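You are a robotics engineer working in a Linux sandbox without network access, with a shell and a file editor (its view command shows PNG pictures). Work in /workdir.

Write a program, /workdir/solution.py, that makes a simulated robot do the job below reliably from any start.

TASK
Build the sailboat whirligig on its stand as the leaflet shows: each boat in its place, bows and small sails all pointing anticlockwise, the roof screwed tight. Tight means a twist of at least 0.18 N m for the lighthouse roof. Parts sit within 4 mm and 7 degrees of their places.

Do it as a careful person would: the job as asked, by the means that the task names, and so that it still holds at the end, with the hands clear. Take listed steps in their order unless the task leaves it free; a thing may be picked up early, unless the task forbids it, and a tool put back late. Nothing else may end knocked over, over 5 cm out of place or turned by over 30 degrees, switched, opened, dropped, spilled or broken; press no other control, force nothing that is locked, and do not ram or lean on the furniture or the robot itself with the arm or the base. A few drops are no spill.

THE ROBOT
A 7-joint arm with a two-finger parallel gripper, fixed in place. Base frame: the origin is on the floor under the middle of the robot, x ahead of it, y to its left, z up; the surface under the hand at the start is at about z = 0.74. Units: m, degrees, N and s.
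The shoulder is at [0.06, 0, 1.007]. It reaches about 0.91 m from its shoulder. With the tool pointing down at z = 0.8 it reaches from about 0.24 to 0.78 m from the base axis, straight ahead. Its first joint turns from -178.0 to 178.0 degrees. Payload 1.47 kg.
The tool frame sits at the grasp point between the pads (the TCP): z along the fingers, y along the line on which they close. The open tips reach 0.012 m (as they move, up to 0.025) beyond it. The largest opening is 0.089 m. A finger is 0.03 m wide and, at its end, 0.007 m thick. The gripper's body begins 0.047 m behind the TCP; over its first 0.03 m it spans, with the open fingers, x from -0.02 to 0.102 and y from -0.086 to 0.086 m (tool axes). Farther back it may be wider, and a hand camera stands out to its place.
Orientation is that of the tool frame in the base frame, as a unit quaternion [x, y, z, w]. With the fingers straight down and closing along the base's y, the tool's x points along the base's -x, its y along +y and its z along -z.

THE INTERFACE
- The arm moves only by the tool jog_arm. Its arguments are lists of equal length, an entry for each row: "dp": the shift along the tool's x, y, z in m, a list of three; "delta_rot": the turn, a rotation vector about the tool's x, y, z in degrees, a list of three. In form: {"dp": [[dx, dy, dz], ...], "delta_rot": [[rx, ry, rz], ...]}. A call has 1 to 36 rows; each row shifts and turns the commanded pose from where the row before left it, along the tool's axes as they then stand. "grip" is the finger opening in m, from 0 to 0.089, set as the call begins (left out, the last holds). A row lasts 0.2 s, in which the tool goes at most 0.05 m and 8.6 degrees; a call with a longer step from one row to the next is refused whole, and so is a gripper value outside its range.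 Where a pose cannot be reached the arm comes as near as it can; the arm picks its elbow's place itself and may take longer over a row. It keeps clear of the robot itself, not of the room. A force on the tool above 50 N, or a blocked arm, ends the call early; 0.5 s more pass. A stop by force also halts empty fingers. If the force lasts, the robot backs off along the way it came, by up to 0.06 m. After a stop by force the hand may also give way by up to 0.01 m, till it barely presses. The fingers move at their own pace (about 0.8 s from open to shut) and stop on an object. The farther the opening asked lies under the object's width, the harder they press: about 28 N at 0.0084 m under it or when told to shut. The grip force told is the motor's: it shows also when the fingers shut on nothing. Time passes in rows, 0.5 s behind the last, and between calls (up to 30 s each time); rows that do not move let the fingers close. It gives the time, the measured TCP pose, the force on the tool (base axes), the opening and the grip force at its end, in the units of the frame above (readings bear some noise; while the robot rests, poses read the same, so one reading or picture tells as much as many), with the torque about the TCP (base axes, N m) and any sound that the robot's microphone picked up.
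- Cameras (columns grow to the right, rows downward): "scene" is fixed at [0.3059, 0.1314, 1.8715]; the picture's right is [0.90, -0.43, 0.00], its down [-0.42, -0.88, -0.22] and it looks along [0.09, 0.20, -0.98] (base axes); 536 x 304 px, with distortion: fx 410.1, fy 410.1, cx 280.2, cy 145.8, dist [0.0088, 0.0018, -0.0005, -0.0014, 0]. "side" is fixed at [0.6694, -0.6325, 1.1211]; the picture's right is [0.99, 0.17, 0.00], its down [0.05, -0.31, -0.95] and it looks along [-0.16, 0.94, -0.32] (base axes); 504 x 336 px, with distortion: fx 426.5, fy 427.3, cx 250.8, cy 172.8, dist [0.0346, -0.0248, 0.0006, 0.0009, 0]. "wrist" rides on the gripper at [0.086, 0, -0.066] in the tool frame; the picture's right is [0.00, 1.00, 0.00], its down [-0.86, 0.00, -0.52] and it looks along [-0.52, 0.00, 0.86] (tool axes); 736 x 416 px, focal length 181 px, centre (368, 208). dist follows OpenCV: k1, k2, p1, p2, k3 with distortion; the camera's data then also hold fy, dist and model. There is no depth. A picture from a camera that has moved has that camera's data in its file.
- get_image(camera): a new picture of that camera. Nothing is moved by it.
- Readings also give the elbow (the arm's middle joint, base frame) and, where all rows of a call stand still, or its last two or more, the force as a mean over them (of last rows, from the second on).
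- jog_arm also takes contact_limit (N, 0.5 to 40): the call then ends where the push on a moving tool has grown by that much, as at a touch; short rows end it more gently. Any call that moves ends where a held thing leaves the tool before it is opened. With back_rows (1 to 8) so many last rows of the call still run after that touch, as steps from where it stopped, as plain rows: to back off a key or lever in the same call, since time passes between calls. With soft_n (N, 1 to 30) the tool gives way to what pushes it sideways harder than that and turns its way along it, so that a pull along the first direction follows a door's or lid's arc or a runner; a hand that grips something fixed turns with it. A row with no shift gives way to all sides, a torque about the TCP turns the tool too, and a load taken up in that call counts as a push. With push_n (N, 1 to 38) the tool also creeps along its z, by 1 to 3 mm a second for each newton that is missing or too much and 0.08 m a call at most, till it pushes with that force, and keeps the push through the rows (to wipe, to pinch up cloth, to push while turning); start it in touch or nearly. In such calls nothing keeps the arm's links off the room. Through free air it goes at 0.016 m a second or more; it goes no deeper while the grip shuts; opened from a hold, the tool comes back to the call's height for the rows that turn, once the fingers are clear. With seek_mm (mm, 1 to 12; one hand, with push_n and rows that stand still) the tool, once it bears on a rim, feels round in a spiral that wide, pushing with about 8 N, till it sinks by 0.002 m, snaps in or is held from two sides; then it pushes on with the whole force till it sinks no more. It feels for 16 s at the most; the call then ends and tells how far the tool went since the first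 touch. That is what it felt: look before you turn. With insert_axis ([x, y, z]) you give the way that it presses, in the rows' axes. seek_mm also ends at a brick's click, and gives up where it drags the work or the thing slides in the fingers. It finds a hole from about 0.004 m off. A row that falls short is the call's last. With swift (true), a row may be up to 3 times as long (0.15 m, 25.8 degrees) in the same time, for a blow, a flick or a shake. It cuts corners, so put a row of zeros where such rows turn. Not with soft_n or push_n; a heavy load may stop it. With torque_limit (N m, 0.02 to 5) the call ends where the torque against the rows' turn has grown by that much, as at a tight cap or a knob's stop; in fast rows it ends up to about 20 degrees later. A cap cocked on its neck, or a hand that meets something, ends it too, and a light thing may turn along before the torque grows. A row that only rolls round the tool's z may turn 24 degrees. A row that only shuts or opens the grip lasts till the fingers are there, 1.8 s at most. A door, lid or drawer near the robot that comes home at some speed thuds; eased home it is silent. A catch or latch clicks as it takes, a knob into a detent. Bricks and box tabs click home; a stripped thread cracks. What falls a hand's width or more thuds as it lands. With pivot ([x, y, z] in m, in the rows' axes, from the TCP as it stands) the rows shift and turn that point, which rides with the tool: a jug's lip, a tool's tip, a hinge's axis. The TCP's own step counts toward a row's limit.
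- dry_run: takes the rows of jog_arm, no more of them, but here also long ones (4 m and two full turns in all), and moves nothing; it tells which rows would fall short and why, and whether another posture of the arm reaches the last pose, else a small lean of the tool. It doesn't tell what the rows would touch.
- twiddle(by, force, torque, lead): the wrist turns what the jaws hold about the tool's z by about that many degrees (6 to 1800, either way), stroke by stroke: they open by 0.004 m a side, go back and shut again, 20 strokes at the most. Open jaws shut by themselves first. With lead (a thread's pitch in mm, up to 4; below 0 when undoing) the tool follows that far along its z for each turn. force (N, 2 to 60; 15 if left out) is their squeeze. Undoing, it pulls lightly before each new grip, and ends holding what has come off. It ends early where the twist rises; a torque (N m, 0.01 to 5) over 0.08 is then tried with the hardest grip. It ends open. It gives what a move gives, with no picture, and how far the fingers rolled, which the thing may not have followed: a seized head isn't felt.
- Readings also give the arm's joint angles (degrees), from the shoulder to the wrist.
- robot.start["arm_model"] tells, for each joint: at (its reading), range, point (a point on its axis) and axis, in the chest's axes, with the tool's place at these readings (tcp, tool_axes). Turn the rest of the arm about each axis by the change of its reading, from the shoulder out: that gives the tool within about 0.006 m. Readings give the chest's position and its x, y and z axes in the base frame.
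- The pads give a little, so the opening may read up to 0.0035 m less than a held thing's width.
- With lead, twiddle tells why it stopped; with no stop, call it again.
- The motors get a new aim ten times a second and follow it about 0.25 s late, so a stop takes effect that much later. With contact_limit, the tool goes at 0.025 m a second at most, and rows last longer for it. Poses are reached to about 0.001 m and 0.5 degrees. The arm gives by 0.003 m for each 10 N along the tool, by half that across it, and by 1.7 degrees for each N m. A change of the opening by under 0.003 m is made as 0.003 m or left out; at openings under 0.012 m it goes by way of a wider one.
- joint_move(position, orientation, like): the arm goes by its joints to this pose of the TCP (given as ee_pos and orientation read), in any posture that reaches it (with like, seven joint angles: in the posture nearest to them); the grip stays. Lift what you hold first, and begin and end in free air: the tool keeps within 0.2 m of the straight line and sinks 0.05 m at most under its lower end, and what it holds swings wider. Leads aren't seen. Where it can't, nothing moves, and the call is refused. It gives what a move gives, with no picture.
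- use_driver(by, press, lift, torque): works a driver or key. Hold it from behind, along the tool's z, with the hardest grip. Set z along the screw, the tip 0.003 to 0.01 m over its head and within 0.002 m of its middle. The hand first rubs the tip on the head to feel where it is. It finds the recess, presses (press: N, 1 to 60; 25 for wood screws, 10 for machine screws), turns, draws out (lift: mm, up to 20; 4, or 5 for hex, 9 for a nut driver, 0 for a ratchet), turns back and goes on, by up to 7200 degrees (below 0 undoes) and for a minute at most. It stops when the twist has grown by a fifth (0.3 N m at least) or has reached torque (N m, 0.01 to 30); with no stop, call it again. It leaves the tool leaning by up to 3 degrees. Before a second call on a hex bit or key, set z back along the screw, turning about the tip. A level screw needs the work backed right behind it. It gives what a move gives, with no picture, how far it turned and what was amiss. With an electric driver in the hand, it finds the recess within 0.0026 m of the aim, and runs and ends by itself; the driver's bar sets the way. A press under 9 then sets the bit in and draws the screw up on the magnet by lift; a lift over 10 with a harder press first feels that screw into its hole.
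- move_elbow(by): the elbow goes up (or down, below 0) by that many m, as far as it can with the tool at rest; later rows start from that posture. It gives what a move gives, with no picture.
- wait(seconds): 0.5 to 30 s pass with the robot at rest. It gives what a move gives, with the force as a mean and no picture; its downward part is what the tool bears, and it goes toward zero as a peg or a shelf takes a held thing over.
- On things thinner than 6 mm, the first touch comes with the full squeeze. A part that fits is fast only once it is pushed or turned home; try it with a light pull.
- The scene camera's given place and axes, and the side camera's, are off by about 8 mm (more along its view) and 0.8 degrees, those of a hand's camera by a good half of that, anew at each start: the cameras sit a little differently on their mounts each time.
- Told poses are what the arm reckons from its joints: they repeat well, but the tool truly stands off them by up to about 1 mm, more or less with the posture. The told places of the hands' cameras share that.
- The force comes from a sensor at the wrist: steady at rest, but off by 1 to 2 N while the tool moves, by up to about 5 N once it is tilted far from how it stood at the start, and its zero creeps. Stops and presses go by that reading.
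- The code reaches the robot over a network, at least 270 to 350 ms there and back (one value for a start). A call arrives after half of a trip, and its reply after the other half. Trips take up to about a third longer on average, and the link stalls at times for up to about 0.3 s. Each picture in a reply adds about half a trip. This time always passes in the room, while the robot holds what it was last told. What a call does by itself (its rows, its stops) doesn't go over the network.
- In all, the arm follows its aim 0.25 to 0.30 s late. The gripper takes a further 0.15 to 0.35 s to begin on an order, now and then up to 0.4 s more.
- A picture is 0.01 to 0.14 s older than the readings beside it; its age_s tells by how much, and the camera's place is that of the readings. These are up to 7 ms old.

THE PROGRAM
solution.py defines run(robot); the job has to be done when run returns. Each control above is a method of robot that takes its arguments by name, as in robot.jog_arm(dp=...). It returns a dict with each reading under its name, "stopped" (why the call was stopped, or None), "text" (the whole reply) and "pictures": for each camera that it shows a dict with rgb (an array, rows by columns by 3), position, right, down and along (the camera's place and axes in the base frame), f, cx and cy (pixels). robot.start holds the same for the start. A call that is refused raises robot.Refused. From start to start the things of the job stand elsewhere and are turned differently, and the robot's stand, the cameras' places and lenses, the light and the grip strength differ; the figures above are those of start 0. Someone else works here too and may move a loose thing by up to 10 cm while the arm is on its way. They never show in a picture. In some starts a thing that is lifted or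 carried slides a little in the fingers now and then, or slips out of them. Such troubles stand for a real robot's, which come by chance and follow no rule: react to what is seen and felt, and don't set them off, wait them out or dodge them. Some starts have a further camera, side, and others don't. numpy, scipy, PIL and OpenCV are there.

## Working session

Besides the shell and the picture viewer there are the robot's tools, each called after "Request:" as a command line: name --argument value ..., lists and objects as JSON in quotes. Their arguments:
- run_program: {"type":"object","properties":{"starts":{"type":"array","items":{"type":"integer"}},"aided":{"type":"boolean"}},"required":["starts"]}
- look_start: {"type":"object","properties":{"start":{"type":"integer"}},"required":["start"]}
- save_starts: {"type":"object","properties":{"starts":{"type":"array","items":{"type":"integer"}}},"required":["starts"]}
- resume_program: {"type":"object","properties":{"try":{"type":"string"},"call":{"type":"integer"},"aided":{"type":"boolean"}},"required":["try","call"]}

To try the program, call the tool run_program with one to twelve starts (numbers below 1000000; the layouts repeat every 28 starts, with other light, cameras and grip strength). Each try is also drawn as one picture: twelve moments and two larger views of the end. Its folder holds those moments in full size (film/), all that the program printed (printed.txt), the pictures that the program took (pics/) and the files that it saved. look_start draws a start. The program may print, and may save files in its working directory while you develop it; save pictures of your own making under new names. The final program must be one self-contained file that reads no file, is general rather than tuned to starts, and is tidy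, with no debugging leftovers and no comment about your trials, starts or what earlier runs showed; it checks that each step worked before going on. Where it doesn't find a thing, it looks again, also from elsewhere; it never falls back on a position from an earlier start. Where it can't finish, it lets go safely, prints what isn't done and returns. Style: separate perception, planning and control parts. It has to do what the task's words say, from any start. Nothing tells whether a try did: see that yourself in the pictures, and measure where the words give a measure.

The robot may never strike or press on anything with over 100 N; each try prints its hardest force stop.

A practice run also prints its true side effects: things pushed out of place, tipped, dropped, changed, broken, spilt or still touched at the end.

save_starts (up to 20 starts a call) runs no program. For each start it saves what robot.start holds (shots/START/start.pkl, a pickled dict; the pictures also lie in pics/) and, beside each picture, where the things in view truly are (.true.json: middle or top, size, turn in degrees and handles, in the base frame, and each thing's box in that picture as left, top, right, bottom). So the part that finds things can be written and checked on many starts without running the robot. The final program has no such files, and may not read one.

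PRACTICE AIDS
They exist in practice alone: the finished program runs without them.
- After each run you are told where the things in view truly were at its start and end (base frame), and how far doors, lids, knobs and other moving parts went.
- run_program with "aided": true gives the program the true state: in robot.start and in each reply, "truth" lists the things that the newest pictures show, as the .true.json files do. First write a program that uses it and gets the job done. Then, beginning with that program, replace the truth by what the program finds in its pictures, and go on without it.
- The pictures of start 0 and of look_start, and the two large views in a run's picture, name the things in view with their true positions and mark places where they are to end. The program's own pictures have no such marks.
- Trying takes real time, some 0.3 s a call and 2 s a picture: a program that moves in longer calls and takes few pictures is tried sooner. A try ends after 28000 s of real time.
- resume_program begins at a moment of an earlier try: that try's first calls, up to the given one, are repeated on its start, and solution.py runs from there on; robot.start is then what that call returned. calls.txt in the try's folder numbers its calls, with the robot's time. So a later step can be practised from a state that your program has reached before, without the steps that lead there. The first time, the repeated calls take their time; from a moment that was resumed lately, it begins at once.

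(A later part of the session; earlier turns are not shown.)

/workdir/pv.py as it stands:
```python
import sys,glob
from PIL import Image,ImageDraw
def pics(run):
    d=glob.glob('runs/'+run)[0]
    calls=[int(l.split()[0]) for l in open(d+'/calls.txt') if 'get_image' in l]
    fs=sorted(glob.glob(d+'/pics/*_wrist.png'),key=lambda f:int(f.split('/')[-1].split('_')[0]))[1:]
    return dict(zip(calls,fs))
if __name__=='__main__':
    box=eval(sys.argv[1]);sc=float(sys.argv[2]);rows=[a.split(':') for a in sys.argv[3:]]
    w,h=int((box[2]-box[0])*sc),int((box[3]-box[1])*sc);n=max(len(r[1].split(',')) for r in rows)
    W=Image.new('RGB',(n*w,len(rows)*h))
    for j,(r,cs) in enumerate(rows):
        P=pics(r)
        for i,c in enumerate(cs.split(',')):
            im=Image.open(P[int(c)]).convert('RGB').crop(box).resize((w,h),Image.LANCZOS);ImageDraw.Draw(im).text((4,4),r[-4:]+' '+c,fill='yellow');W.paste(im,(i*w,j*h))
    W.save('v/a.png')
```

View /workdir/runs/051_start1024/film.png

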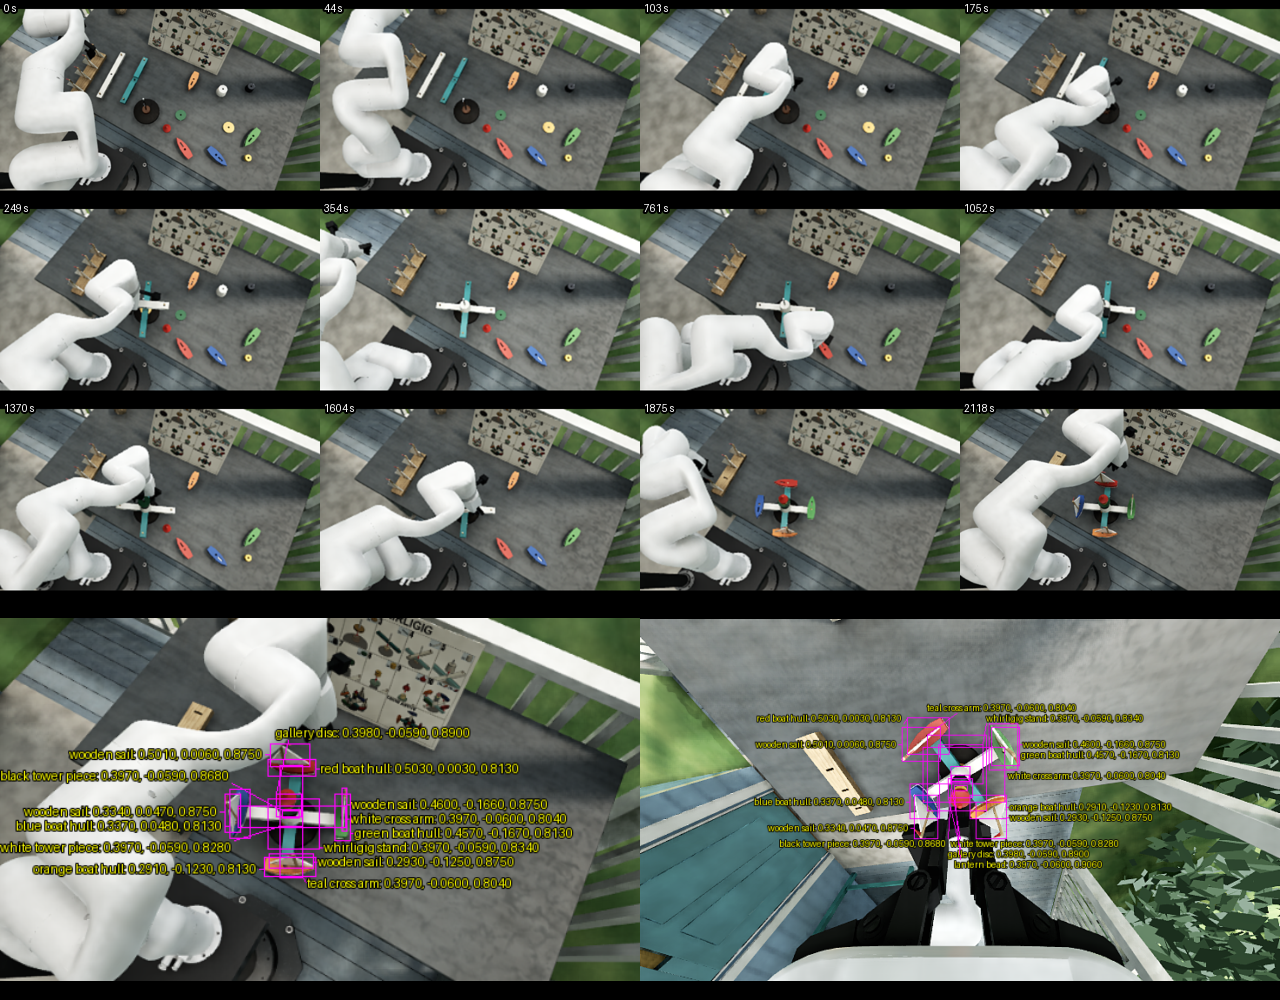

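```bash
cd /workdir && python3 pv.py "(168,60,568,360)" 1.3 "051_start1024:109,281" 2>&1 | tail -1; python3 pv.py "(168,60,568,360)" 1.3 "051_start1024:109,205,282" "051_start1024:285,287,297"; grep -n "^def \|^class \|    def " src/30_find.py src/60_job.py | cut -c1-150
```

```text
KeyError: 281
src/30_find.py:3:def colour_match(body, views, others=()):
src/30_find.py:13:def evidence(body, views, others=()):
src/30_find.py:18:def nearest_views(views, body, count=3):
src/30_find.py:20:    def merit(view):
src/30_find.py:25:class Map:
src/30_find.py:28:    def __init__(self, views, others, centre, half_side, cell=3 * MM):
src/30_find.py:36:    def blend(self, height, layers_of):
src/30_find.py:47:    def colours(self, height, *names):
src/30_find.py:50:    def within(self, points):
src/30_find.py:55:    def stamp(self, solids, pose, half_side):
src/30_find.py:64:    def matches(self, colour, height, template, yaws, count):
src/30_find.py:78:    def likely_poses(self, kind):
src/30_find.py:83:        def template(yaw):
src/30_find.py:94:    def patches(self, kind, allowed, count=5):
src/30_find.py:107:    def leaflet_poses(self):
src/30_find.py:109:        def strip(yaw, x0, x1, y0, y1):
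src/30_find.py:112:        def template(yaw):
src/30_find.py:119:def table_grey(views):
src/30_find.py:130:def best_fit(body, starts, views, others=(), play=ON_TABLE, reaches=(4, 3, 2, 1.5), merit=support):
src/30_find.py:141:def ring_round(pose, distance):
src/30_find.py:145:def search(kind, views, others, centre, half_side):
src/30_find.py:161:def outline_poses(kind, point, views, others, starts, may_tip):
src/30_find.py:171:    def score(rotations, middles):
src/30_find.py:196:def lying_part(kind, point, views, others, last_seen=None):
src/30_find.py:198:    def refined(pose):
src/30_find.py:229:def swing_of(sail, view):
src/30_find.py:251:class Scene:
src/30_find.py:260:    def __init__(self):
src/30_find.py:267:    def the(self, kind):
src/30_find.py:270:    def at(self, joint):
src/30_find.py:273:    def riders(self, base):
src/30_find.py:278:    def foundation(self, body):
src/30_find.py:282:    def spare_sails(self):
src/30_find.py:286:    def held(self):
src/30_find.py:289:    def without(self, *bodies):
src/30_find.py:292:    def seat(self, joint):
src/30_find.py:295:    def seats(self, joint):
src/30_find.py:300:    def missing(self):
src/30_find.py:304:    def take_stock(self, views):
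src/30_find.py:311:    def seated_part(self, kind, views):
src/30_find.py:326:    def calibrate(self, close, wide):
src/30_find.py:347:    def map_table(self, views):
src/30_find.py:367:    def sight(self, body, views):
src/30_find.py:384:    def sight_together(self, parts, views):
src/30_find.py:392:        def starts():
src/30_find.py:407:    def sight_closely(self, body, views):
src/30_find.py:418:    def sight_seat(self, joint, views):
src/30_find.py:425:    def sight_mounted(self, body, views):
src/30_find.py:434:    def seize(self, body, view, hold):
src/30_find.py:444:    def shows_held(self, view):
src/30_find.py:450:    def pose_in_hand(self, starts, view, play):
src/30_find.py:455:    def follow_held(self, view):
src/30_find.py:473:    def sight_held(self, view):
src/30_find.py:484:    def move_held(self, change):
src/30_find.py:488:    def forget(self, body, tool=None):
src/30_find.py:493:    def review(self, views):
src/30_find.py:507:    def leads(self, kind, views):
src/30_find.py:519:    def may_lie(self, body):
src/30_find.py:525:    def make_out(self, kind, point, views):
src/30_find.py:533:    def add(self, body):
src/30_find.py:539:def twins(kind, pose, step=15):
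src/30_find.py:544:def lookalikes(body):
src/30_find.py:549:def nearest_twin(kind, pose, model):
src/60_job.py:7:def survey_pose(direction, distance, height=1.08, tilt=25):
src/60_job.py:21:class Builder:
src/60_job.py:29:    def __init__(self, robot):
src/60_job.py:38:    def travel(self, goal):
src/60_job.py:51:    def check_grip(self):
src/60_job.py:56:    def back_off(self, height):
src/60_job.py:59:    def take_up_posture(self, *poses):
src/60_job.py:70:    def retreat(self):
src/60_job.py:79:    def look_from(self, pose):
src/60_job.py:83:    def looks_near(self, tool, aside, back=0.03):
src/60_job.py:87:    def look_round(self, point, height):
src/60_job.py:93:    def survey(self, find_parts):
src/60_job.py:105:    def get_bearings(self):
src/60_job.py:117:    def study(self, kind, points):
src/60_job.py:129:    def examine(self, body):
src/60_job.py:136:    def track_down(self, views):
src/60_job.py:143:    def part(self, kind):
src/60_job.py:150:    def reach_for(self, body, grasp):
src/60_job.py:152:        def seen_in(view):
src/60_job.py:172:    def shut_on(self, grip):
src/60_job.py:176:    def take(self, body, choose_grasp):
src/60_job.py:203:    def open_jaws(self):
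src/60_job.py:210:    def let_go(self, pose, joint=None):
src/60_job.py:216:    def set_down(self):
src/60_job.py:231:    def put_away(self):
src/60_job.py:239:    def relocate(self, body):
src/60_job.py:247:    def drag(self, body):
src/60_job.py:259:    def fetch(self, body, joint):
src/60_job.py:269:    def gauge(self, mouth):
src/60_job.py:280:    def line_up(self, joint):
src/60_job.py:305:    def insert(self, joint):
src/60_job.py:317:    def height_on_seat(self, body, allowed):
src/60_job.py:319:        def measure(views):
src/60_job.py:333:    def square(self, body, height):
src/60_job.py:349:    def make_room(self):
src/60_job.py:356:    def mount(self, joint, part=None):
src/60_job.py:370:    def screw_roof(self):
src/60_job.py:387:    def mount_sails(self):
src/60_job.py:395:    def assemble(self):
src/60_job.py:410:    def open_steps(self):
src/60_job.py:415:    def withdraw(self):
src/60_job.py:427:    def build(self):
src/60_job.py:450:def run(robot):
```

View /workdir/v/a.png

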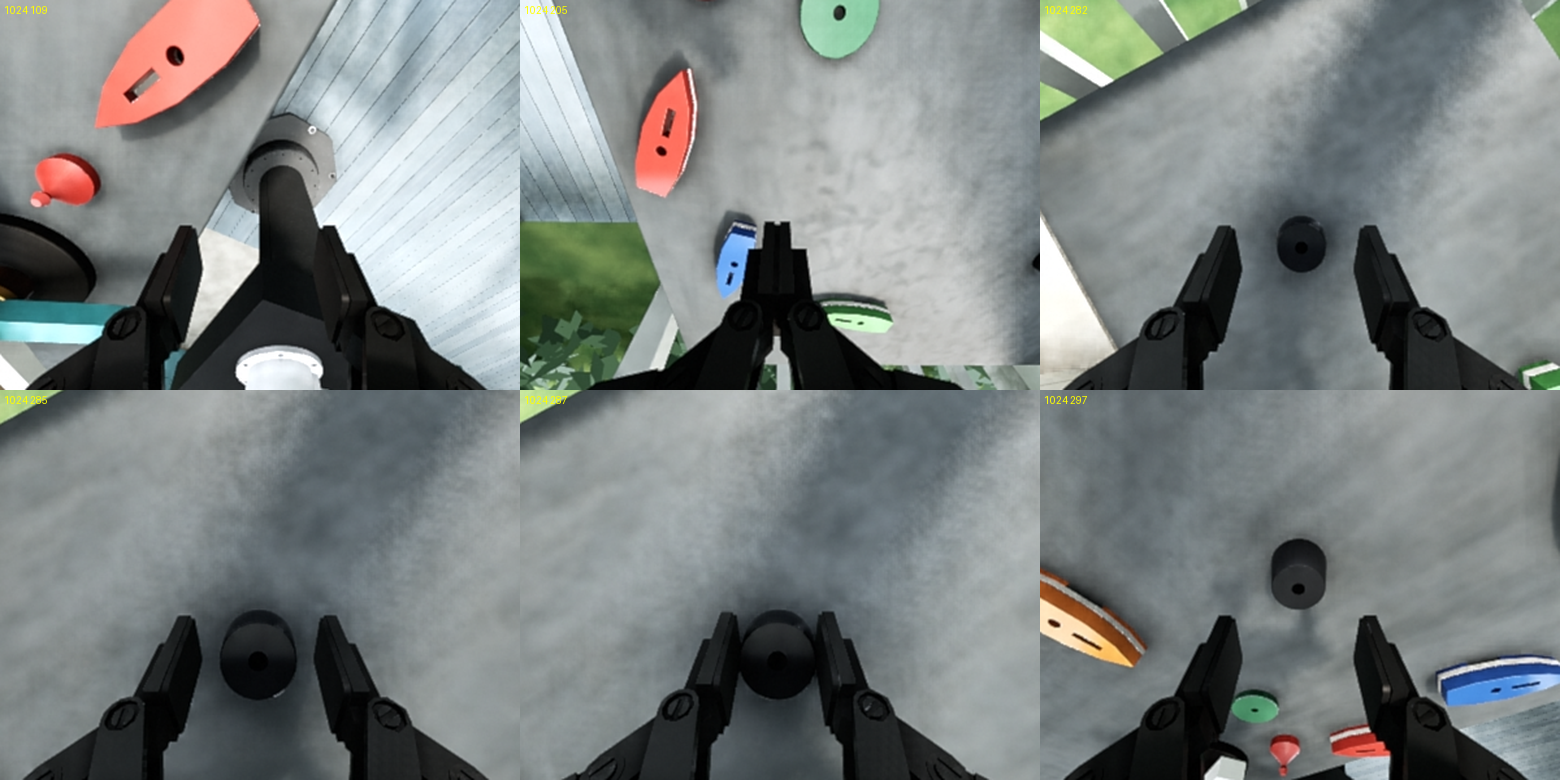

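```bash
cd /workdir && cat src/30_find.py
```

```text
def colour_match(body, views, others=()):
    """How much more of its colour the views show within a body's outline than round it."""
    sums, others = np.zeros(4), [other for other in others if other is not body]
    for view in views:
        free, likeness = view.free_of(others), view.likeness(body.kind.colour)
        inside, near, wide = (view.silhouette(body.shape, body.pose_in(view), grow) & free for grow in (0, 2, 5))
        sums += likeness[inside].sum(), inside.sum(), likeness[wide & ~near].sum(), (wide & ~near).sum()
    return sums[0] / max(sums[1], 30) - 0.6 * sums[2] / max(sums[3], 30)


def evidence(body, views, others=()):
    """How well edges and colour bear a body out: about 0.7 where it is, 0.3 where it isn't."""
    return (support(body, views, others) + colour_match(body, views, others)) / 2


def nearest_views(views, body, count=3):
    """The views that show most of a body's edges from closest by."""
    def merit(view):
        return len(view.edges_of(body)[0]) / np.linalg.norm(view.pose[:3, 3] - body.middle) ** 2
    return sorted(views, key=merit, reverse=True)[:count]


class Map:
    """A square of the table seen from above, pieced together from several views."""

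    def __init__(self, views, others, centre, half_side, cell=3 * MM):
        steps = np.arange(-half_side, half_side, cell)
        self.places = np.stack(np.meshgrid(centre[0] + steps, centre[1] + steps), -1)
        self.cell, self.views = cell, []
        for view in views:
            weight = view.free_of(others) * view.steepness ** 5 / (view.pose[2, 3] - TABLE_Z) ** 2
            self.views.append((view, np.float32(weight[..., None])))

    def blend(self, height, layers_of):
        """Lays image layers onto the plane at a height; the last layer tells what was seen at all."""
        plane = shift(*self.places[0, 0], TABLE_Z + height) @ np.diag([self.cell, self.cell, 1, 1])
        total = 0.0
        for view, weight in self.views:
            lens = np.array([[view.focal, 0, view.centre[0]], [0, view.focal, view.centre[1]], [0, 0, 1]])
            homography = lens @ (inverse(view.pose) @ plane)[:3, [0, 1, 3]]
            total = total + cv2.warpPerspective(np.dstack([layers_of(view) * weight, weight]), homography,
                                                self.places.shape[:2], flags=cv2.WARP_INVERSE_MAP + cv2.INTER_LINEAR)
        return total / (total[..., -1:] + 1e-3)

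    def colours(self, height, *names):
        return self.blend(height, lambda view: np.dstack([view.likeness(name) for name in names]))

    def within(self, points):
        """Which cells lie within the convex outline of some points."""
        cells = ((points[:, :2] - self.places[0, 0]) / self.cell).round().astype(np.int32)
        return cv2.fillConvexPoly(np.zeros(self.places.shape[:2], np.uint8), cv2.convexHull(cells), 1)

    def stamp(self, solids, pose, half_side):
        """Which cells of a square round the origin the solids cover, seen from above."""
        half = int(half_side / self.cell)
        covered = np.zeros((2 * half + 1,) * 2, np.uint8)
        for corners in solids:
            cells = half + apply(pose, corners)[:, :2] / self.cell
            cv2.fillConvexPoly(covered, cv2.convexHull((8 * cells).round().astype(np.int32)), 1, shift=3)
        return covered

    def matches(self, colour, height, template, yaws, count):
        """The best poses for a template, which gives for a yaw the cells within and round a thing."""
        own, table, _ = cv2.split(self.colours(height, colour, "table"))
        best, best_yaw = np.full(own.shape, -1.0), np.zeros(own.shape)
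        for yaw in yaws:
            score = sum(cv2.filter2D(layer, -1, np.float32(cells / cells.sum()), borderType=cv2.BORDER_CONSTANT)
                        for layer, cells in zip((own, 0.7 * (table - own)), template(yaw)))
            best_yaw[score > best], best = yaw, np.maximum(score, best)
        for _ in range(count):
            index = np.unravel_index(best.argmax(), best.shape)
            if best[index] > 0.75:
                yield best[index], upright(*self.places[index], TABLE_Z, best_yaw[index])
            best[np.linalg.norm(self.places - self.places[index], axis=2) < 0.02] = -1

    def likely_poses(self, kind):
        """Where a thing may stand upright."""
        centred = shift(*-kind.shape.middle[:2])
        base = max(kind.shape.corners, key=lambda corners: np.ptp(corners[:, :2], axis=0).prod())

        def template(yaw):
            inside = self.stamp(kind.shape.corners, turn("z", yaw) @ centred, kind.shape.extent + 0.02)
            away = cv2.distanceTransform(1 - inside, cv2.DIST_L2, 3) * self.cell
            return inside, (away > 3.5 * MM) & (away < 13 * MM)

        yaws = np.arange(0, max(kind.symmetry, 1), np.clip(0.6 / kind.shape.extent, 4, 15))
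        height = base[:, 2].max() * (0.3 if kind.colour == "black" else 0.7)   # black tops shine
        for score, place in self.matches(kind.colour, height, template, yaws, 4):
            for yaw in (0, 180) if kind.symmetry == 360 else (0,):
                yield score, place @ turn("z", yaw) @ centred

    def patches(self, kind, allowed, count=5):
        """The middles of the largest patches of a kind's colour, at whatever height they show best."""
        heights = np.array([0.005, 0.025, 0.055, 0.09])
        blur = min(kind.shape.extent / 2, 0.018) / self.cell
        layers = np.array([cv2.GaussianBlur(self.colours(height, kind.colour)[..., 0] * allowed, (0, 0), blur)
                           for height in heights])
        for _ in range(count):
            level, *index = np.unravel_index(layers.argmax(), layers.shape)
            place = self.places[tuple(index)]
            if layers.max() > 0.08:
                yield np.r_[place, TABLE_Z + heights[level]]
            layers[:, np.linalg.norm(self.places - place, axis=2) < 0.06] = 0

    def leaflet_poses(self):
        """Where the leaflet may stand: a strip of print with the table before and beside it."""
        def strip(yaw, x0, x1, y0, y1):
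            return self.stamp([np.array(list(product((x0, x1), (y0, y1), [0]))) * MM], turn("z", yaw), 0.27)

        def template(yaw):
            sides = strip(yaw, -30, 30, 225, 255) + strip(yaw, -30, 30, -255, -225)
            return strip(yaw, -8, 60, -215, 215), strip(yaw, -32, -14, -215, 215) + 3 * sides

        return self.matches("print", 0.0, template, np.arange(-90, 120, 3), 5)


def table_grey(views):
    """The colour that the views show most often before the robot: that of the table."""
    layers = Map(views, [], (0.5, 0.05), 0.45, 6 * MM).blend(0, lambda view: view.image)
    colours = np.log(layers[layers[..., 3] > 0.9, :3] + 1)
    grey = np.median(colours, axis=0)
    for _ in range(10):
        weights = np.exp(-0.5 * (((colours - grey).mean(1) / 0.2) ** 2 + ((colours - grey).std(1) / 0.03) ** 2))
        grey = weights @ colours / weights.sum()
    return np.exp(grey).astype(np.float32)


def best_fit(body, starts, views, others=(), play=ON_TABLE, reaches=(4, 3, 2, 1.5), merit=support):
    """Fits a body from several starting poses and leaves it at the best; gives its merit there."""
    best = -1.0, body.pose
    for start in starts:
        body.pose = start
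        fit([body], views, others, play, reaches)
        best = max(best, (merit(body, views, others), body.pose), key=itemgetter(0))
    body.pose = best[1]
    return best[0]


def ring_round(pose, distance):
    return [shift(*(turn("z", angle) @ shift(distance))[:3, 3]) @ pose for angle in range(0, 360, 60)]


def search(kind, views, others, centre, half_side):
    """Looks for a thing on the table round a point; gives the best match, or None."""
    area = Map(views, others, centre, half_side, np.clip(kind.shape.extent / 30, 3 * MM, 6 * MM))
    best = 0.0, None
    for score, pose in area.leaflet_poses() if kind is LEAFLET else area.likely_poses(kind):
        body = Body(kind, pose)
        close = nearest_views(views, body)
        edges = best_fit(body, [pose], close, others, reaches=(6, 4, 3, 2, 1.5))
        if edges < 0.55 and kind.symmetry == 0:
            edges = best_fit(body, [body.pose] + ring_round(pose, 9 * MM), close, others)
        merit = score + 2 * edges + colour_match(body, close, others)
        if merit > max(best[0], 2.3):
            best = merit, body
    return best[1]


def outline_poses(kind, point, views, others, starts, may_tip):
    """Moves poses near a point until the part keeps within the patches of its colour; the best first."""
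    random = np.random.default_rng(0)
    spots = [0.92 * (random.choice(kind.shape.skin, 60) - kind.shape.middle)]
    fields = [[view.colour_distance(kind.colour, others) for view in views]]
    for colour, mark in kind.marks:
        spots.append([mark - kind.shape.middle])
        fields.append([0.15 * np.minimum(view.colour_distance(colour, others), 6) for view in views])
    blocks = [other.shape.solids[0] @ inverse(other.pose) for other in others if other.kind is RACK]

    def score(rotations, middles):
        offsets = [np.einsum("nij,kj->nki", rotations.as_matrix(), points) for points in spots]
        middles = middles + np.maximum(TABLE_Z + MM - middles[:, 2] - offsets[0][..., 2].min(1), 0)[:, None] * UP
        outside = [view.sample(view.project(middles[:, None] + points), field).mean(1)
                   for points, row in zip(offsets, fields) for view, field in zip(views, row)]
        sunk = [np.maximum(-((middles[:, None] + offsets[0]) @ planes[:, :3].T + planes[:, 3]).max(2), 0).mean(1)
                for planes in blocks]
        return sum(outside) / len(views) + 500 * sum(sunk) + 8 * middles[:, 2], middles

    rotations = Rotation.from_matrix([start[:3, :3] for start in starts])
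    costs, middles = score(rotations, np.tile(point, (len(starts), 1)))
    for spread in np.geomspace(1, 0.05, 200):
        steps = random.normal(0, spread, (len(costs), 6)) * (random.random((len(costs), 6)) < 0.5)
        turned = Rotation.from_rotvec(0.3 * steps[:, :3] * (may_tip, may_tip, 1)) * rotations
        trial, moved = score(turned, middles + 0.02 * steps[:, 3:])
        better = trial < costs
        costs[better], middles[better], rotations[better] = trial[better], moved[better], turned[better]
    poses = []
    for index in np.argsort(costs):
        pose = make_pose(rotations[index].as_matrix(), middles[index]) @ shift(*-kind.shape.middle)
        if all(has_moved(nearest_twin(kind, pose, other), other, 5 * MM, 10) for other in poses):
            poses.append(pose)
            yield pose


def lying_part(kind, point, views, others, last_seen=None):
    """The part in the pose, however tumbled, that best explains what is seen near a point."""
    def refined(pose):
        body = Body(kind, pose)
        fit([body], views, others, TUMBLED, (8, 6, 4, 3, 2, 1.5))
        body.pose = min(twins(kind, body.pose, 1), key=lambda twin: abs(twin[2, 1]))
        sunk = max(TABLE_Z - 2 * MM - kind.shape.bottom(body.pose), 0)
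        return evidence(body, views, others) + 0.02 * body.pose[2, 2] - 20 * sunk, body

    sides = [turn("x", angle) for angle in (0, 180, 90, -90)] + [turn("y", angle) for angle in (90, -90)]
    groups = [[turn("z", yaw) @ side for yaw in range(0, 360, 12)] for side in sides]
    starts = list(islice(outline_poses(kind, point, views, others, sum(groups, []), True), 12))
    for group in groups:
        starts += islice(outline_poses(kind, point, views, others, group, False), 3)
    if last_seen is not None:
        starts.append(last_seen)
    merit, body = max(map(refined, starts), key=itemgetter(0))

    steps = [shift(*step) for step in 6 * MM * np.vstack([np.eye(3), -np.eye(3)])]
    turns = sides + [turn("y", angle) for angle in (15, -15, 180)]
    changes = steps + [about(kind.shape.middle, change) for change in turns]
    changes += [about(kind.shape.middle, turn("z", 180)) @ shift(x * MM) for x in range(-9, 10, 3)]
    before = -1.0
    while merit > before + 0.02:
        before = merit
        poses = [body.pose @ change for change in changes]
        poses += [about(body.middle, turn("z", yaw)) @ body.pose for yaw in range(30, 360, 30)]
        merit, body = max((merit, body), *map(refined, poses), key=itemgetter(0))
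    if tilt_of(body.pose) < 4 and body.pose[2, 3] < TABLE_Z + 4 * MM:
        best_fit(body, [upright(*body.pose[:2, 3], TABLE_Z, heading(body.pose))], views, others)
    return body


def swing_of(sail, view):
    """How a held sail has swung between the pads (in its own frame), if its foot is at the height thought.

    Seen edge on, only its tips tell. They show as short edges, unlike those of things behind it.
    """
    pose, pinched = sail.pose_in(view), apply(inverse(sail.pose), (0, 0, 0.018))
    angles = np.arange(-20, 20.1, 0.25)
    swings = [about(pinched, turn("y", angle)) for angle in angles]
    swings = [shift(z=-SAIL.shape.bottom(swing)) @ swing for swing in swings]
    steps = np.array(list(product(np.arange(-5, 5.1, 0.25), [0], np.arange(-1, 1.1, 0.25)))) * MM
    seen = ~SAIL.shape.hides(SAIL_TIPS, apply(inverse(pose), view.pose[:3, 3]), -0.25 * MM)
    tips = np.array([apply(swing, SAIL_TIPS[seen]) for swing in swings]).transpose(1, 0, 2)[:, :, None] + steps
    slopes = np.linalg.norm(cv2.Sobel(cv2.GaussianBlur(np.log(view.image + 12), (0, 0), 0.5), -1, 0, 1), axis=2) / 8
    left, own, right = (np.array([view.sample(view.project(apply(pose @ shift(y=y), tip)), slopes) for tip in tips])
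                        for y in (-6 * MM, 0, 6 * MM))
    distinct = np.maximum(own - (left + right) / 2, 0)
    merit = np.tensordot(np.array([1.5, 1.5, 1, 1, 0.6])[seen], distinct / (distinct + 0.2), 1)
    merit -= 0.2 * np.log1p((angles[:, None] / 3) ** 2 + (steps[:, 0] / MM) ** 2) + 0.4 * (steps[:, 2] / MM) ** 2
    angle, step = np.unravel_index(merit.argmax(), merit.shape)
    return shift(*steps[step]) @ swings[angle]


class Scene:
    """What is known to be where."""

    WORKSPACE = (0.45, 0.05), 0.8
    REACH = 0.85        # no part can be taken up from farther out
    HOME = 3.5 * MM     # a part that is seen no higher above its seat has gone home
    SEARCH_ORDER = [STAND, TEAL_ARM, *HULLS, RACK, WHITE_ARM, LEAFLET, BRASS_DISC, GALLERY, WHITE_TOWER,
                    ROOF, LANTERN, BLACK_TOWER]

    def __init__(self):
        self.bodies = []
        self.held_as_seen = None
        self.last_seen = {}
        self.table = self.ground = np.zeros((0, 2), np.float32)
        self.clutter = np.zeros((0, 3))

    def the(self, kind):
        return next((body for body in self.bodies if body.kind is kind), None)

    def at(self, joint):
        return next((body for body in self.bodies if body.joint is joint), None)

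    def riders(self, base):
        """All that a thing bears."""
        borne = [body for body in self.bodies if body.joint and body.joint.base is base.kind]
        return borne + [rider for body in borne for rider in self.riders(body)]
< truncated lines 277-289 >
        return [body for body in self.bodies if body not in bodies]

    def seat(self, joint):
        return self.the(joint.base).pose @ joint.offset

    def seats(self, joint):
        """All poses in which a part sits rightly at a joint; the rack takes a sail either way round."""
        seat = self.seat(joint)
        return [seat, seat @ turn("z", 180)] if joint.base is RACK else twins(joint.kind, seat)

    def missing(self):
        lacking = [kind for kind in self.SEARCH_ORDER if not self.the(kind)]
        return lacking + [SAIL] * (len(HULLS) - sum(body.kind is SAIL for body in self.bodies))

    def take_stock(self, views):
        """Looks for everything that isn't known yet."""
        for kind in self.missing():
            body = self.seated_part(kind, views) if kind is SAIL else search(kind, views, self.bodies, *self.WORKSPACE)
            if body:
                self.bodies.append(body)

    def seated_part(self, kind, views):
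        """A part of a kind that is seen at a joint which isn't known to be taken, or None."""
        for joint in RACK_JOINTS + LEAFLET_JOINTS:
            base = self.the(joint.base)
            if joint.kind is kind and base and not self.at(joint) and (base.joint or not base.kind.grips):
                seats = self.seats(joint)[:2 if joint.base is RACK else 1]
                probes = [Body(kind, seat) for seat in seats]
                close = nearest_views(views, probes[0], 4)
                for probe in probes:
                    fit([probe], close, self.bodies, ON_SEAT)
                merits = [evidence(probe, close, self.bodies) for probe in probes]
                if max(merits) > 0.42:
                    return Body(kind, seats[np.argmax(merits)], joint=joint)
        return None

    def calibrate(self, close, wide):
        """Finds how the camera sits, from close views all round the stand; tells whether they agree."""
        camera, stand, places = close[0].camera, self.the(STAND), []
        for view in close:
            starts = [stand.pose] + ring_round(stand.pose, 9 * MM)
            best_fit(stand, starts, [view], self.bodies, reaches=(6, 4, 3, 2, 1.5))
            places.append(stand.pose[:3, 3])
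        stand.pose = upright(*np.mean(places, axis=0))
        camera.error[3:] += np.mean([(stand.pose[:3, 3] - place) @ view.pose[:3, :3]
                                     for view, place in zip(close, places)], axis=0)
        camera.correction = twist(camera.error)
        fit([stand], close, self.bodies, calibrate=True)
        for body in self.without(stand, *self.spare_sails()):
            self.sight(body, nearest_views(close + wide, body, 4))
        self.bodies = self.without(*self.spare_sails())
        self.take_stock(close + wide)
        near = [body for body in self.without(*self.spare_sails())
                if gap(body.pose, stand.pose) < 0.4 and body.kind not in (LEAFLET, RACK)]
        fit(near, close, self.bodies, reaches=(3, 2, 1.5, 1.5), calibrate=True)
        return min(support(stand, [view], self.bodies) for view in close) > 0.5

    def map_table(self, views):
        """Finds the table's outline, and what lies on it that is no part of the kit.

        The floor may look like the table. So only the ground between the things found counts as safe.
        """
        footprints = np.vstack([body.skin for body in self.without(self.the(LEAFLET))])[:, :2]
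        self.ground = cv2.convexHull(footprints.astype(np.float32))[:, 0]
        area = Map(views, self.bodies, *self.WORKSPACE, 5 * MM)
        grey, printed, seen = cv2.split(area.colours(0.0, "table", "print"))
        known = sum(area.within(apply(body.pose, np.vstack(body.shape.corners))) for body in self.bodies)
        bare = cv2.morphologyEx(np.uint8((grey > 0.6) & (printed < 0.5)), cv2.MORPH_OPEN, np.ones((5, 5)))
        labels = cv2.connectedComponents(bare)[1]
        top = labels == np.bincount(labels[labels > 0]).argmax()
        self.table = cv2.convexHull(area.places[top].astype(np.float32))[:, 0]
        odd = (grey < 0.5) & (seen > 0.9) & (cv2.dilate(known, np.ones((9, 9))) == 0)
        odd = cv2.morphologyEx(np.uint8(odd), cv2.MORPH_OPEN, np.ones((5, 5)))[::2, ::2] > 0
        self.clutter = np.array([(x, y, TABLE_Z + z) for x, y in area.places[::2, ::2][odd]
                                 if inland(self.table, (x, y)) > 0.03 and radius((x, y)) > 0.35
                                 for z in (0.02, 0.05, 0.08)]).reshape(-1, 3)

    def sight(self, body, views):
        """Finds a thing again near where it was, with all that it bears; tells whether it did."""
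        if body.joint:
            self.sight(self.foundation(body), views)
            return self.sight_closely(body, views) is not None
        if self.riders(body) or body.kind is STAND:
            return self.sight_together([body] + self.riders(body), views)
        others = self.without(body)
        again = Body(body.kind, body.pose)
        fit([again], views, others, reaches=(6, 4, 3, 2, 1.5))
        found = [again, not body.tumbled and search(body.kind, views, others, body.middle, 0.13 + body.shape.extent)]
        merit, best = max(((evidence(match, views, others) + 0.03 * (match is again), match)
                           for match in found if match), key=itemgetter(0))
        if merit > 0.45:
            body.pose = nearest_twin(best.kind, best.pose, body.pose)
        return merit > 0.45

    def sight_together(self, parts, views):
        """Finds things again that move as one with the first of them."""
        shape, before, others = Shape(), parts[0].pose, self.without(*parts)
        for part in parts:
            shape.join(part.shape, inverse(before) @ part.pose)
        whole = Body(Kind("group", shape, parts[0].kind.colour), before)
        turns = any(part.kind.symmetry for part in parts)

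        def starts():
            yield [before]
            yield ([whole.pose] + ring_round(before, 5 * MM) + ring_round(before, 11 * MM)
                   + [before @ turn("z", yaw) for yaw in (-4, 4, -8, 8, -12, 12) if turns])
            moved = search(parts[0].kind, views, others, parts[0].middle, 0.13 + parts[0].shape.extent)
            place = nearest_twin(moved.kind, moved.pose, before) if moved else before
            yield [whole.pose] + [place @ turn("z", yaw) for yaw in range(-42, 45, 6) if turns or yaw == 0]

        for poses, enough in zip(starts(), (0.75, 0.6, 0.45)):
            if best_fit(whole, poses, views, others, (0, 0, 5 * turns, 8, 8, 0)) > enough:
                for part in parts:
                    part.pose = whole.pose @ inverse(before) @ part.pose
                return True
        return False

    def sight_closely(self, body, views):
        """Where exactly one part of a group is, or None. The group itself is left rigid."""
        probe, others = Body(body.kind, body.pose), self.without(body)
        starts, play = [body.pose], (0, 0, 0) + ON_SEAT[3:]
        if body.kind.symmetry:
            starts += [body.pose @ turn("z", yaw) for yaw in (-2, 2)]
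            starts, play = starts + ring_round(body.pose, 2.5 * MM) + ring_round(body.pose, 5 * MM), ON_SEAT
        best_fit(probe, starts, views, others, play, (3, 2, 1.5, 1.5),
                 lambda *fitted: evidence(*fitted) - 7 * gap(probe.pose, body.pose))
        return probe.pose if support(probe, views, others) > 0.42 else None

    def sight_seat(self, joint, views):
        """Where exactly a part is to sit, or None if what bears it isn't seen."""
        base = self.the(joint.base)
        self.sight(self.foundation(base), views)
        pose = self.sight_closely(base, views)
        return None if pose is None else pose @ joint.offset

    def sight_mounted(self, body, views):
        """How far above its seat a mounted part is seen to be, or None if it isn't seen there."""
        probe, others = Body(body.kind, body.pose), self.without(body)
        for rises in ((0, -5, 5, 10, 15), np.arange(20, body.joint.depth / MM + 10, 5)):
            best_fit(probe, [shift(z=rise * MM) @ body.pose for rise in rises], views, others, (1, 1, 2, 0.4, 0.4, 3))
            if evidence(probe, views, others) > 0.4:
                return probe.pose[2, 3] - body.pose[2, 3]
        return None

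    def seize(self, body, view, hold):
        """Notes that the jaws have shut on a part, which centres it and squares it between them."""
        pose = inverse(view.tool) @ body.pose
        pinched = apply(hold, (0, 0, 0))
        meant = turn("y", rotation_between(inverse(pose), hold)[1]) @ inverse(hold)
        body.pose = shift(*(apply(pose, pinched) - apply(meant, pinched)) * (1, 0, 1)) @ meant
        body.held, body.joint = True, None
        self.held_as_seen = self.pose_in_hand([body.pose], view, IN_HAND)[1]
        return self.shows_held(view)

    def shows_held(self, view):
        """Whether a view bears the held part out: by its edges, or where these are faint by its colour too."""
        others = self.without(self.held)
        return any(measure(probe, [view], others) > least for measure, least in ((support, 0.4), (evidence, 0.45))
                   for probe in (self.held, Body(self.held.kind, self.held_as_seen, held=True)))

    def pose_in_hand(self, starts, view, play):
        """The support and the pose of the held part, from the best of several starting poses."""
        probe = Body(self.held.kind, starts[0], held=True)
        return best_fit(probe, starts, [view], self.without(self.held), play, (3, 2, 1.5, 1.5)), probe.pose

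    def follow_held(self, view):
        """Notes how the held part has moved between the pads.

        One view tells little about depth. So only the change since the jaws shut is trusted, and it
        is put down to a slide toward the tips unless another motion explains the picture far better.
        """
        body, before = self.held, self.held_as_seen
        merit, pose = self.pose_in_hand([before], view, SLIDING)
        if merit < 0.8 or has_moved(before, pose, 1.5 * MM, 2):
            starts = [shift(z=z * MM) @ before for z in (0, 4, 8, 12, -5)]
            slid = self.pose_in_hand(starts, view, SLIDING)
            starts = [shift(x * MM) @ about((0, 0, 0.015), turn("y", angle)) @ start
                      for x, angle, start in product((0, -4, 4), (0, -10, 10), starts)]
            pushed = self.pose_in_hand(starts, view, IN_HAND)
            merit, pose = max((merit + 0.18, pose), (slid[0] + 0.12, slid[1]), pushed, key=itemgetter(0))
        if has_moved(before, pose, 1.5 * MM, 2):
            body.pose, self.held_as_seen = pose @ inverse(before) @ body.pose, pose

    def sight_held(self, view):
        """Finds the held part's place between the pads closely; tells whether it is seen there."""
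        body = self.held
        edge_on = body.kind is SAIL and abs(body.pose[1, 1]) > 0.7
        if not edge_on:
            self.follow_held(view)
        elif tilt_of(swing := swing_of(body, view)) > 1.9:
            self.move_held(swing)
        fit([body], [view], self.bodies, (0, 0, 0, 1 if edge_on else 3, 1, 0), reaches=(3, 2, 1.5))
        return self.shows_held(view)

    def move_held(self, change):
        """Notes that the held part has moved between the pads, by a change given in its own frame."""
        self.held.pose, self.held_as_seen = self.held.pose @ change, self.held_as_seen @ change

    def forget(self, body, tool=None):
        """Notes that a part is no longer where it was; one that was held was lost at the tool."""
        self.last_seen[body.kind] = tool @ body.pose if body.held else body.pose
        self.bodies = self.without(body, *self.riders(body))

    def review(self, views):
        """Checks on all that is known, and forgets the parts that aren't where they were."""
        for body in sorted(self.without(self.the(LEAFLET)), key=lambda body: body.joint is not None):
            close = nearest_views(views, body, 4)
            if not body.joint:
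                if not self.sight(body, close) and body.kind.grips:
                    self.forget(body)
            elif body.joint not in ROD_JOINTS and body in self.bodies:
                height = self.sight_mounted(body, close)
                if height is None:
                    self.forget(body)
                elif height > self.HOME:
                    body.checked = False

    def leads(self, kind, views):
        """Points over the table near which a missing part may be, the likeliest first."""
        for body in (self.seated_part(kind, views), search(kind, views, self.bodies, *self.WORKSPACE)):
            if body and self.may_lie(body):
                yield body.middle
        area = Map(views, self.bodies, *self.WORKSPACE, 5 * MM)
        allowed = area.within(self.table) * (radius(area.places.T).T < self.REACH)
        if kind in self.last_seen:
            away = np.linalg.norm(area.places - apply(self.last_seen[kind], kind.shape.middle)[:2], axis=2)
            allowed = allowed * (ramp(away, 0.6, 0.1) + 0.6) / 1.6
        yield from area.patches(kind, np.float32(allowed))

    def may_lie(self, body):
        """Whether a part is within reach, and the table or a known thing is there to bear it."""
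        gaps = [other.shape.distance(other.pose, body.skin) for other in self.bodies]
        gaps.append(body.skin[:, 2].min() - TABLE_Z)
        return inland(self.table, body.middle) > -0.02 and radius(body.middle) < self.REACH and min(gaps) < 0.01

    def make_out(self, kind, point, views):
        """Finds out from close views how a part near a point sits or lies; gives the evidence and the part."""
        self.sight(self.the(STAND), views)
        found = [self.seated_part(kind, views), lying_part(kind, point, views, self.bodies, self.last_seen.get(kind)),
                 kind is not SAIL and search(kind, views, self.bodies, point, 0.05 + 2 * kind.shape.extent)]
        return max(((evidence(body, views, self.bodies) + 0.1 * bool(body.joint), body)
                    for body in found if body and self.may_lie(body)), key=itemgetter(0), default=(0.0, None))

    def add(self, body):
        """Notes a part that has been found again; what lies there is no clutter."""
        self.bodies.append(body)
        self.clutter = self.clutter[cdist(self.clutter[:, :2], body.skin[:, :2]).min(1) > 0.025]


def twins(kind, pose, step=15):
    """The poses in which a thing looks the same."""
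    return [pose @ turn("z", yaw) for yaw in range(0, 360, kind.symmetry or step)]


def lookalikes(body):
    """The poses in which a body looks the same and has the same side up."""
    return twins(body.kind, body.pose) if abs(body.pose[2, 2]) > 0.999 else [body.pose]


def nearest_twin(kind, pose, model):
    relative = pose[:3, :3].T @ model[:3, :3]
    yaw = np.degrees(np.arctan2(relative[1, 0] - relative[0, 1], relative[0, 0] + relative[1, 1]))
    return pose @ turn("z", kind.symmetry * round(yaw / kind.symmetry) if kind.symmetry else yaw)
```

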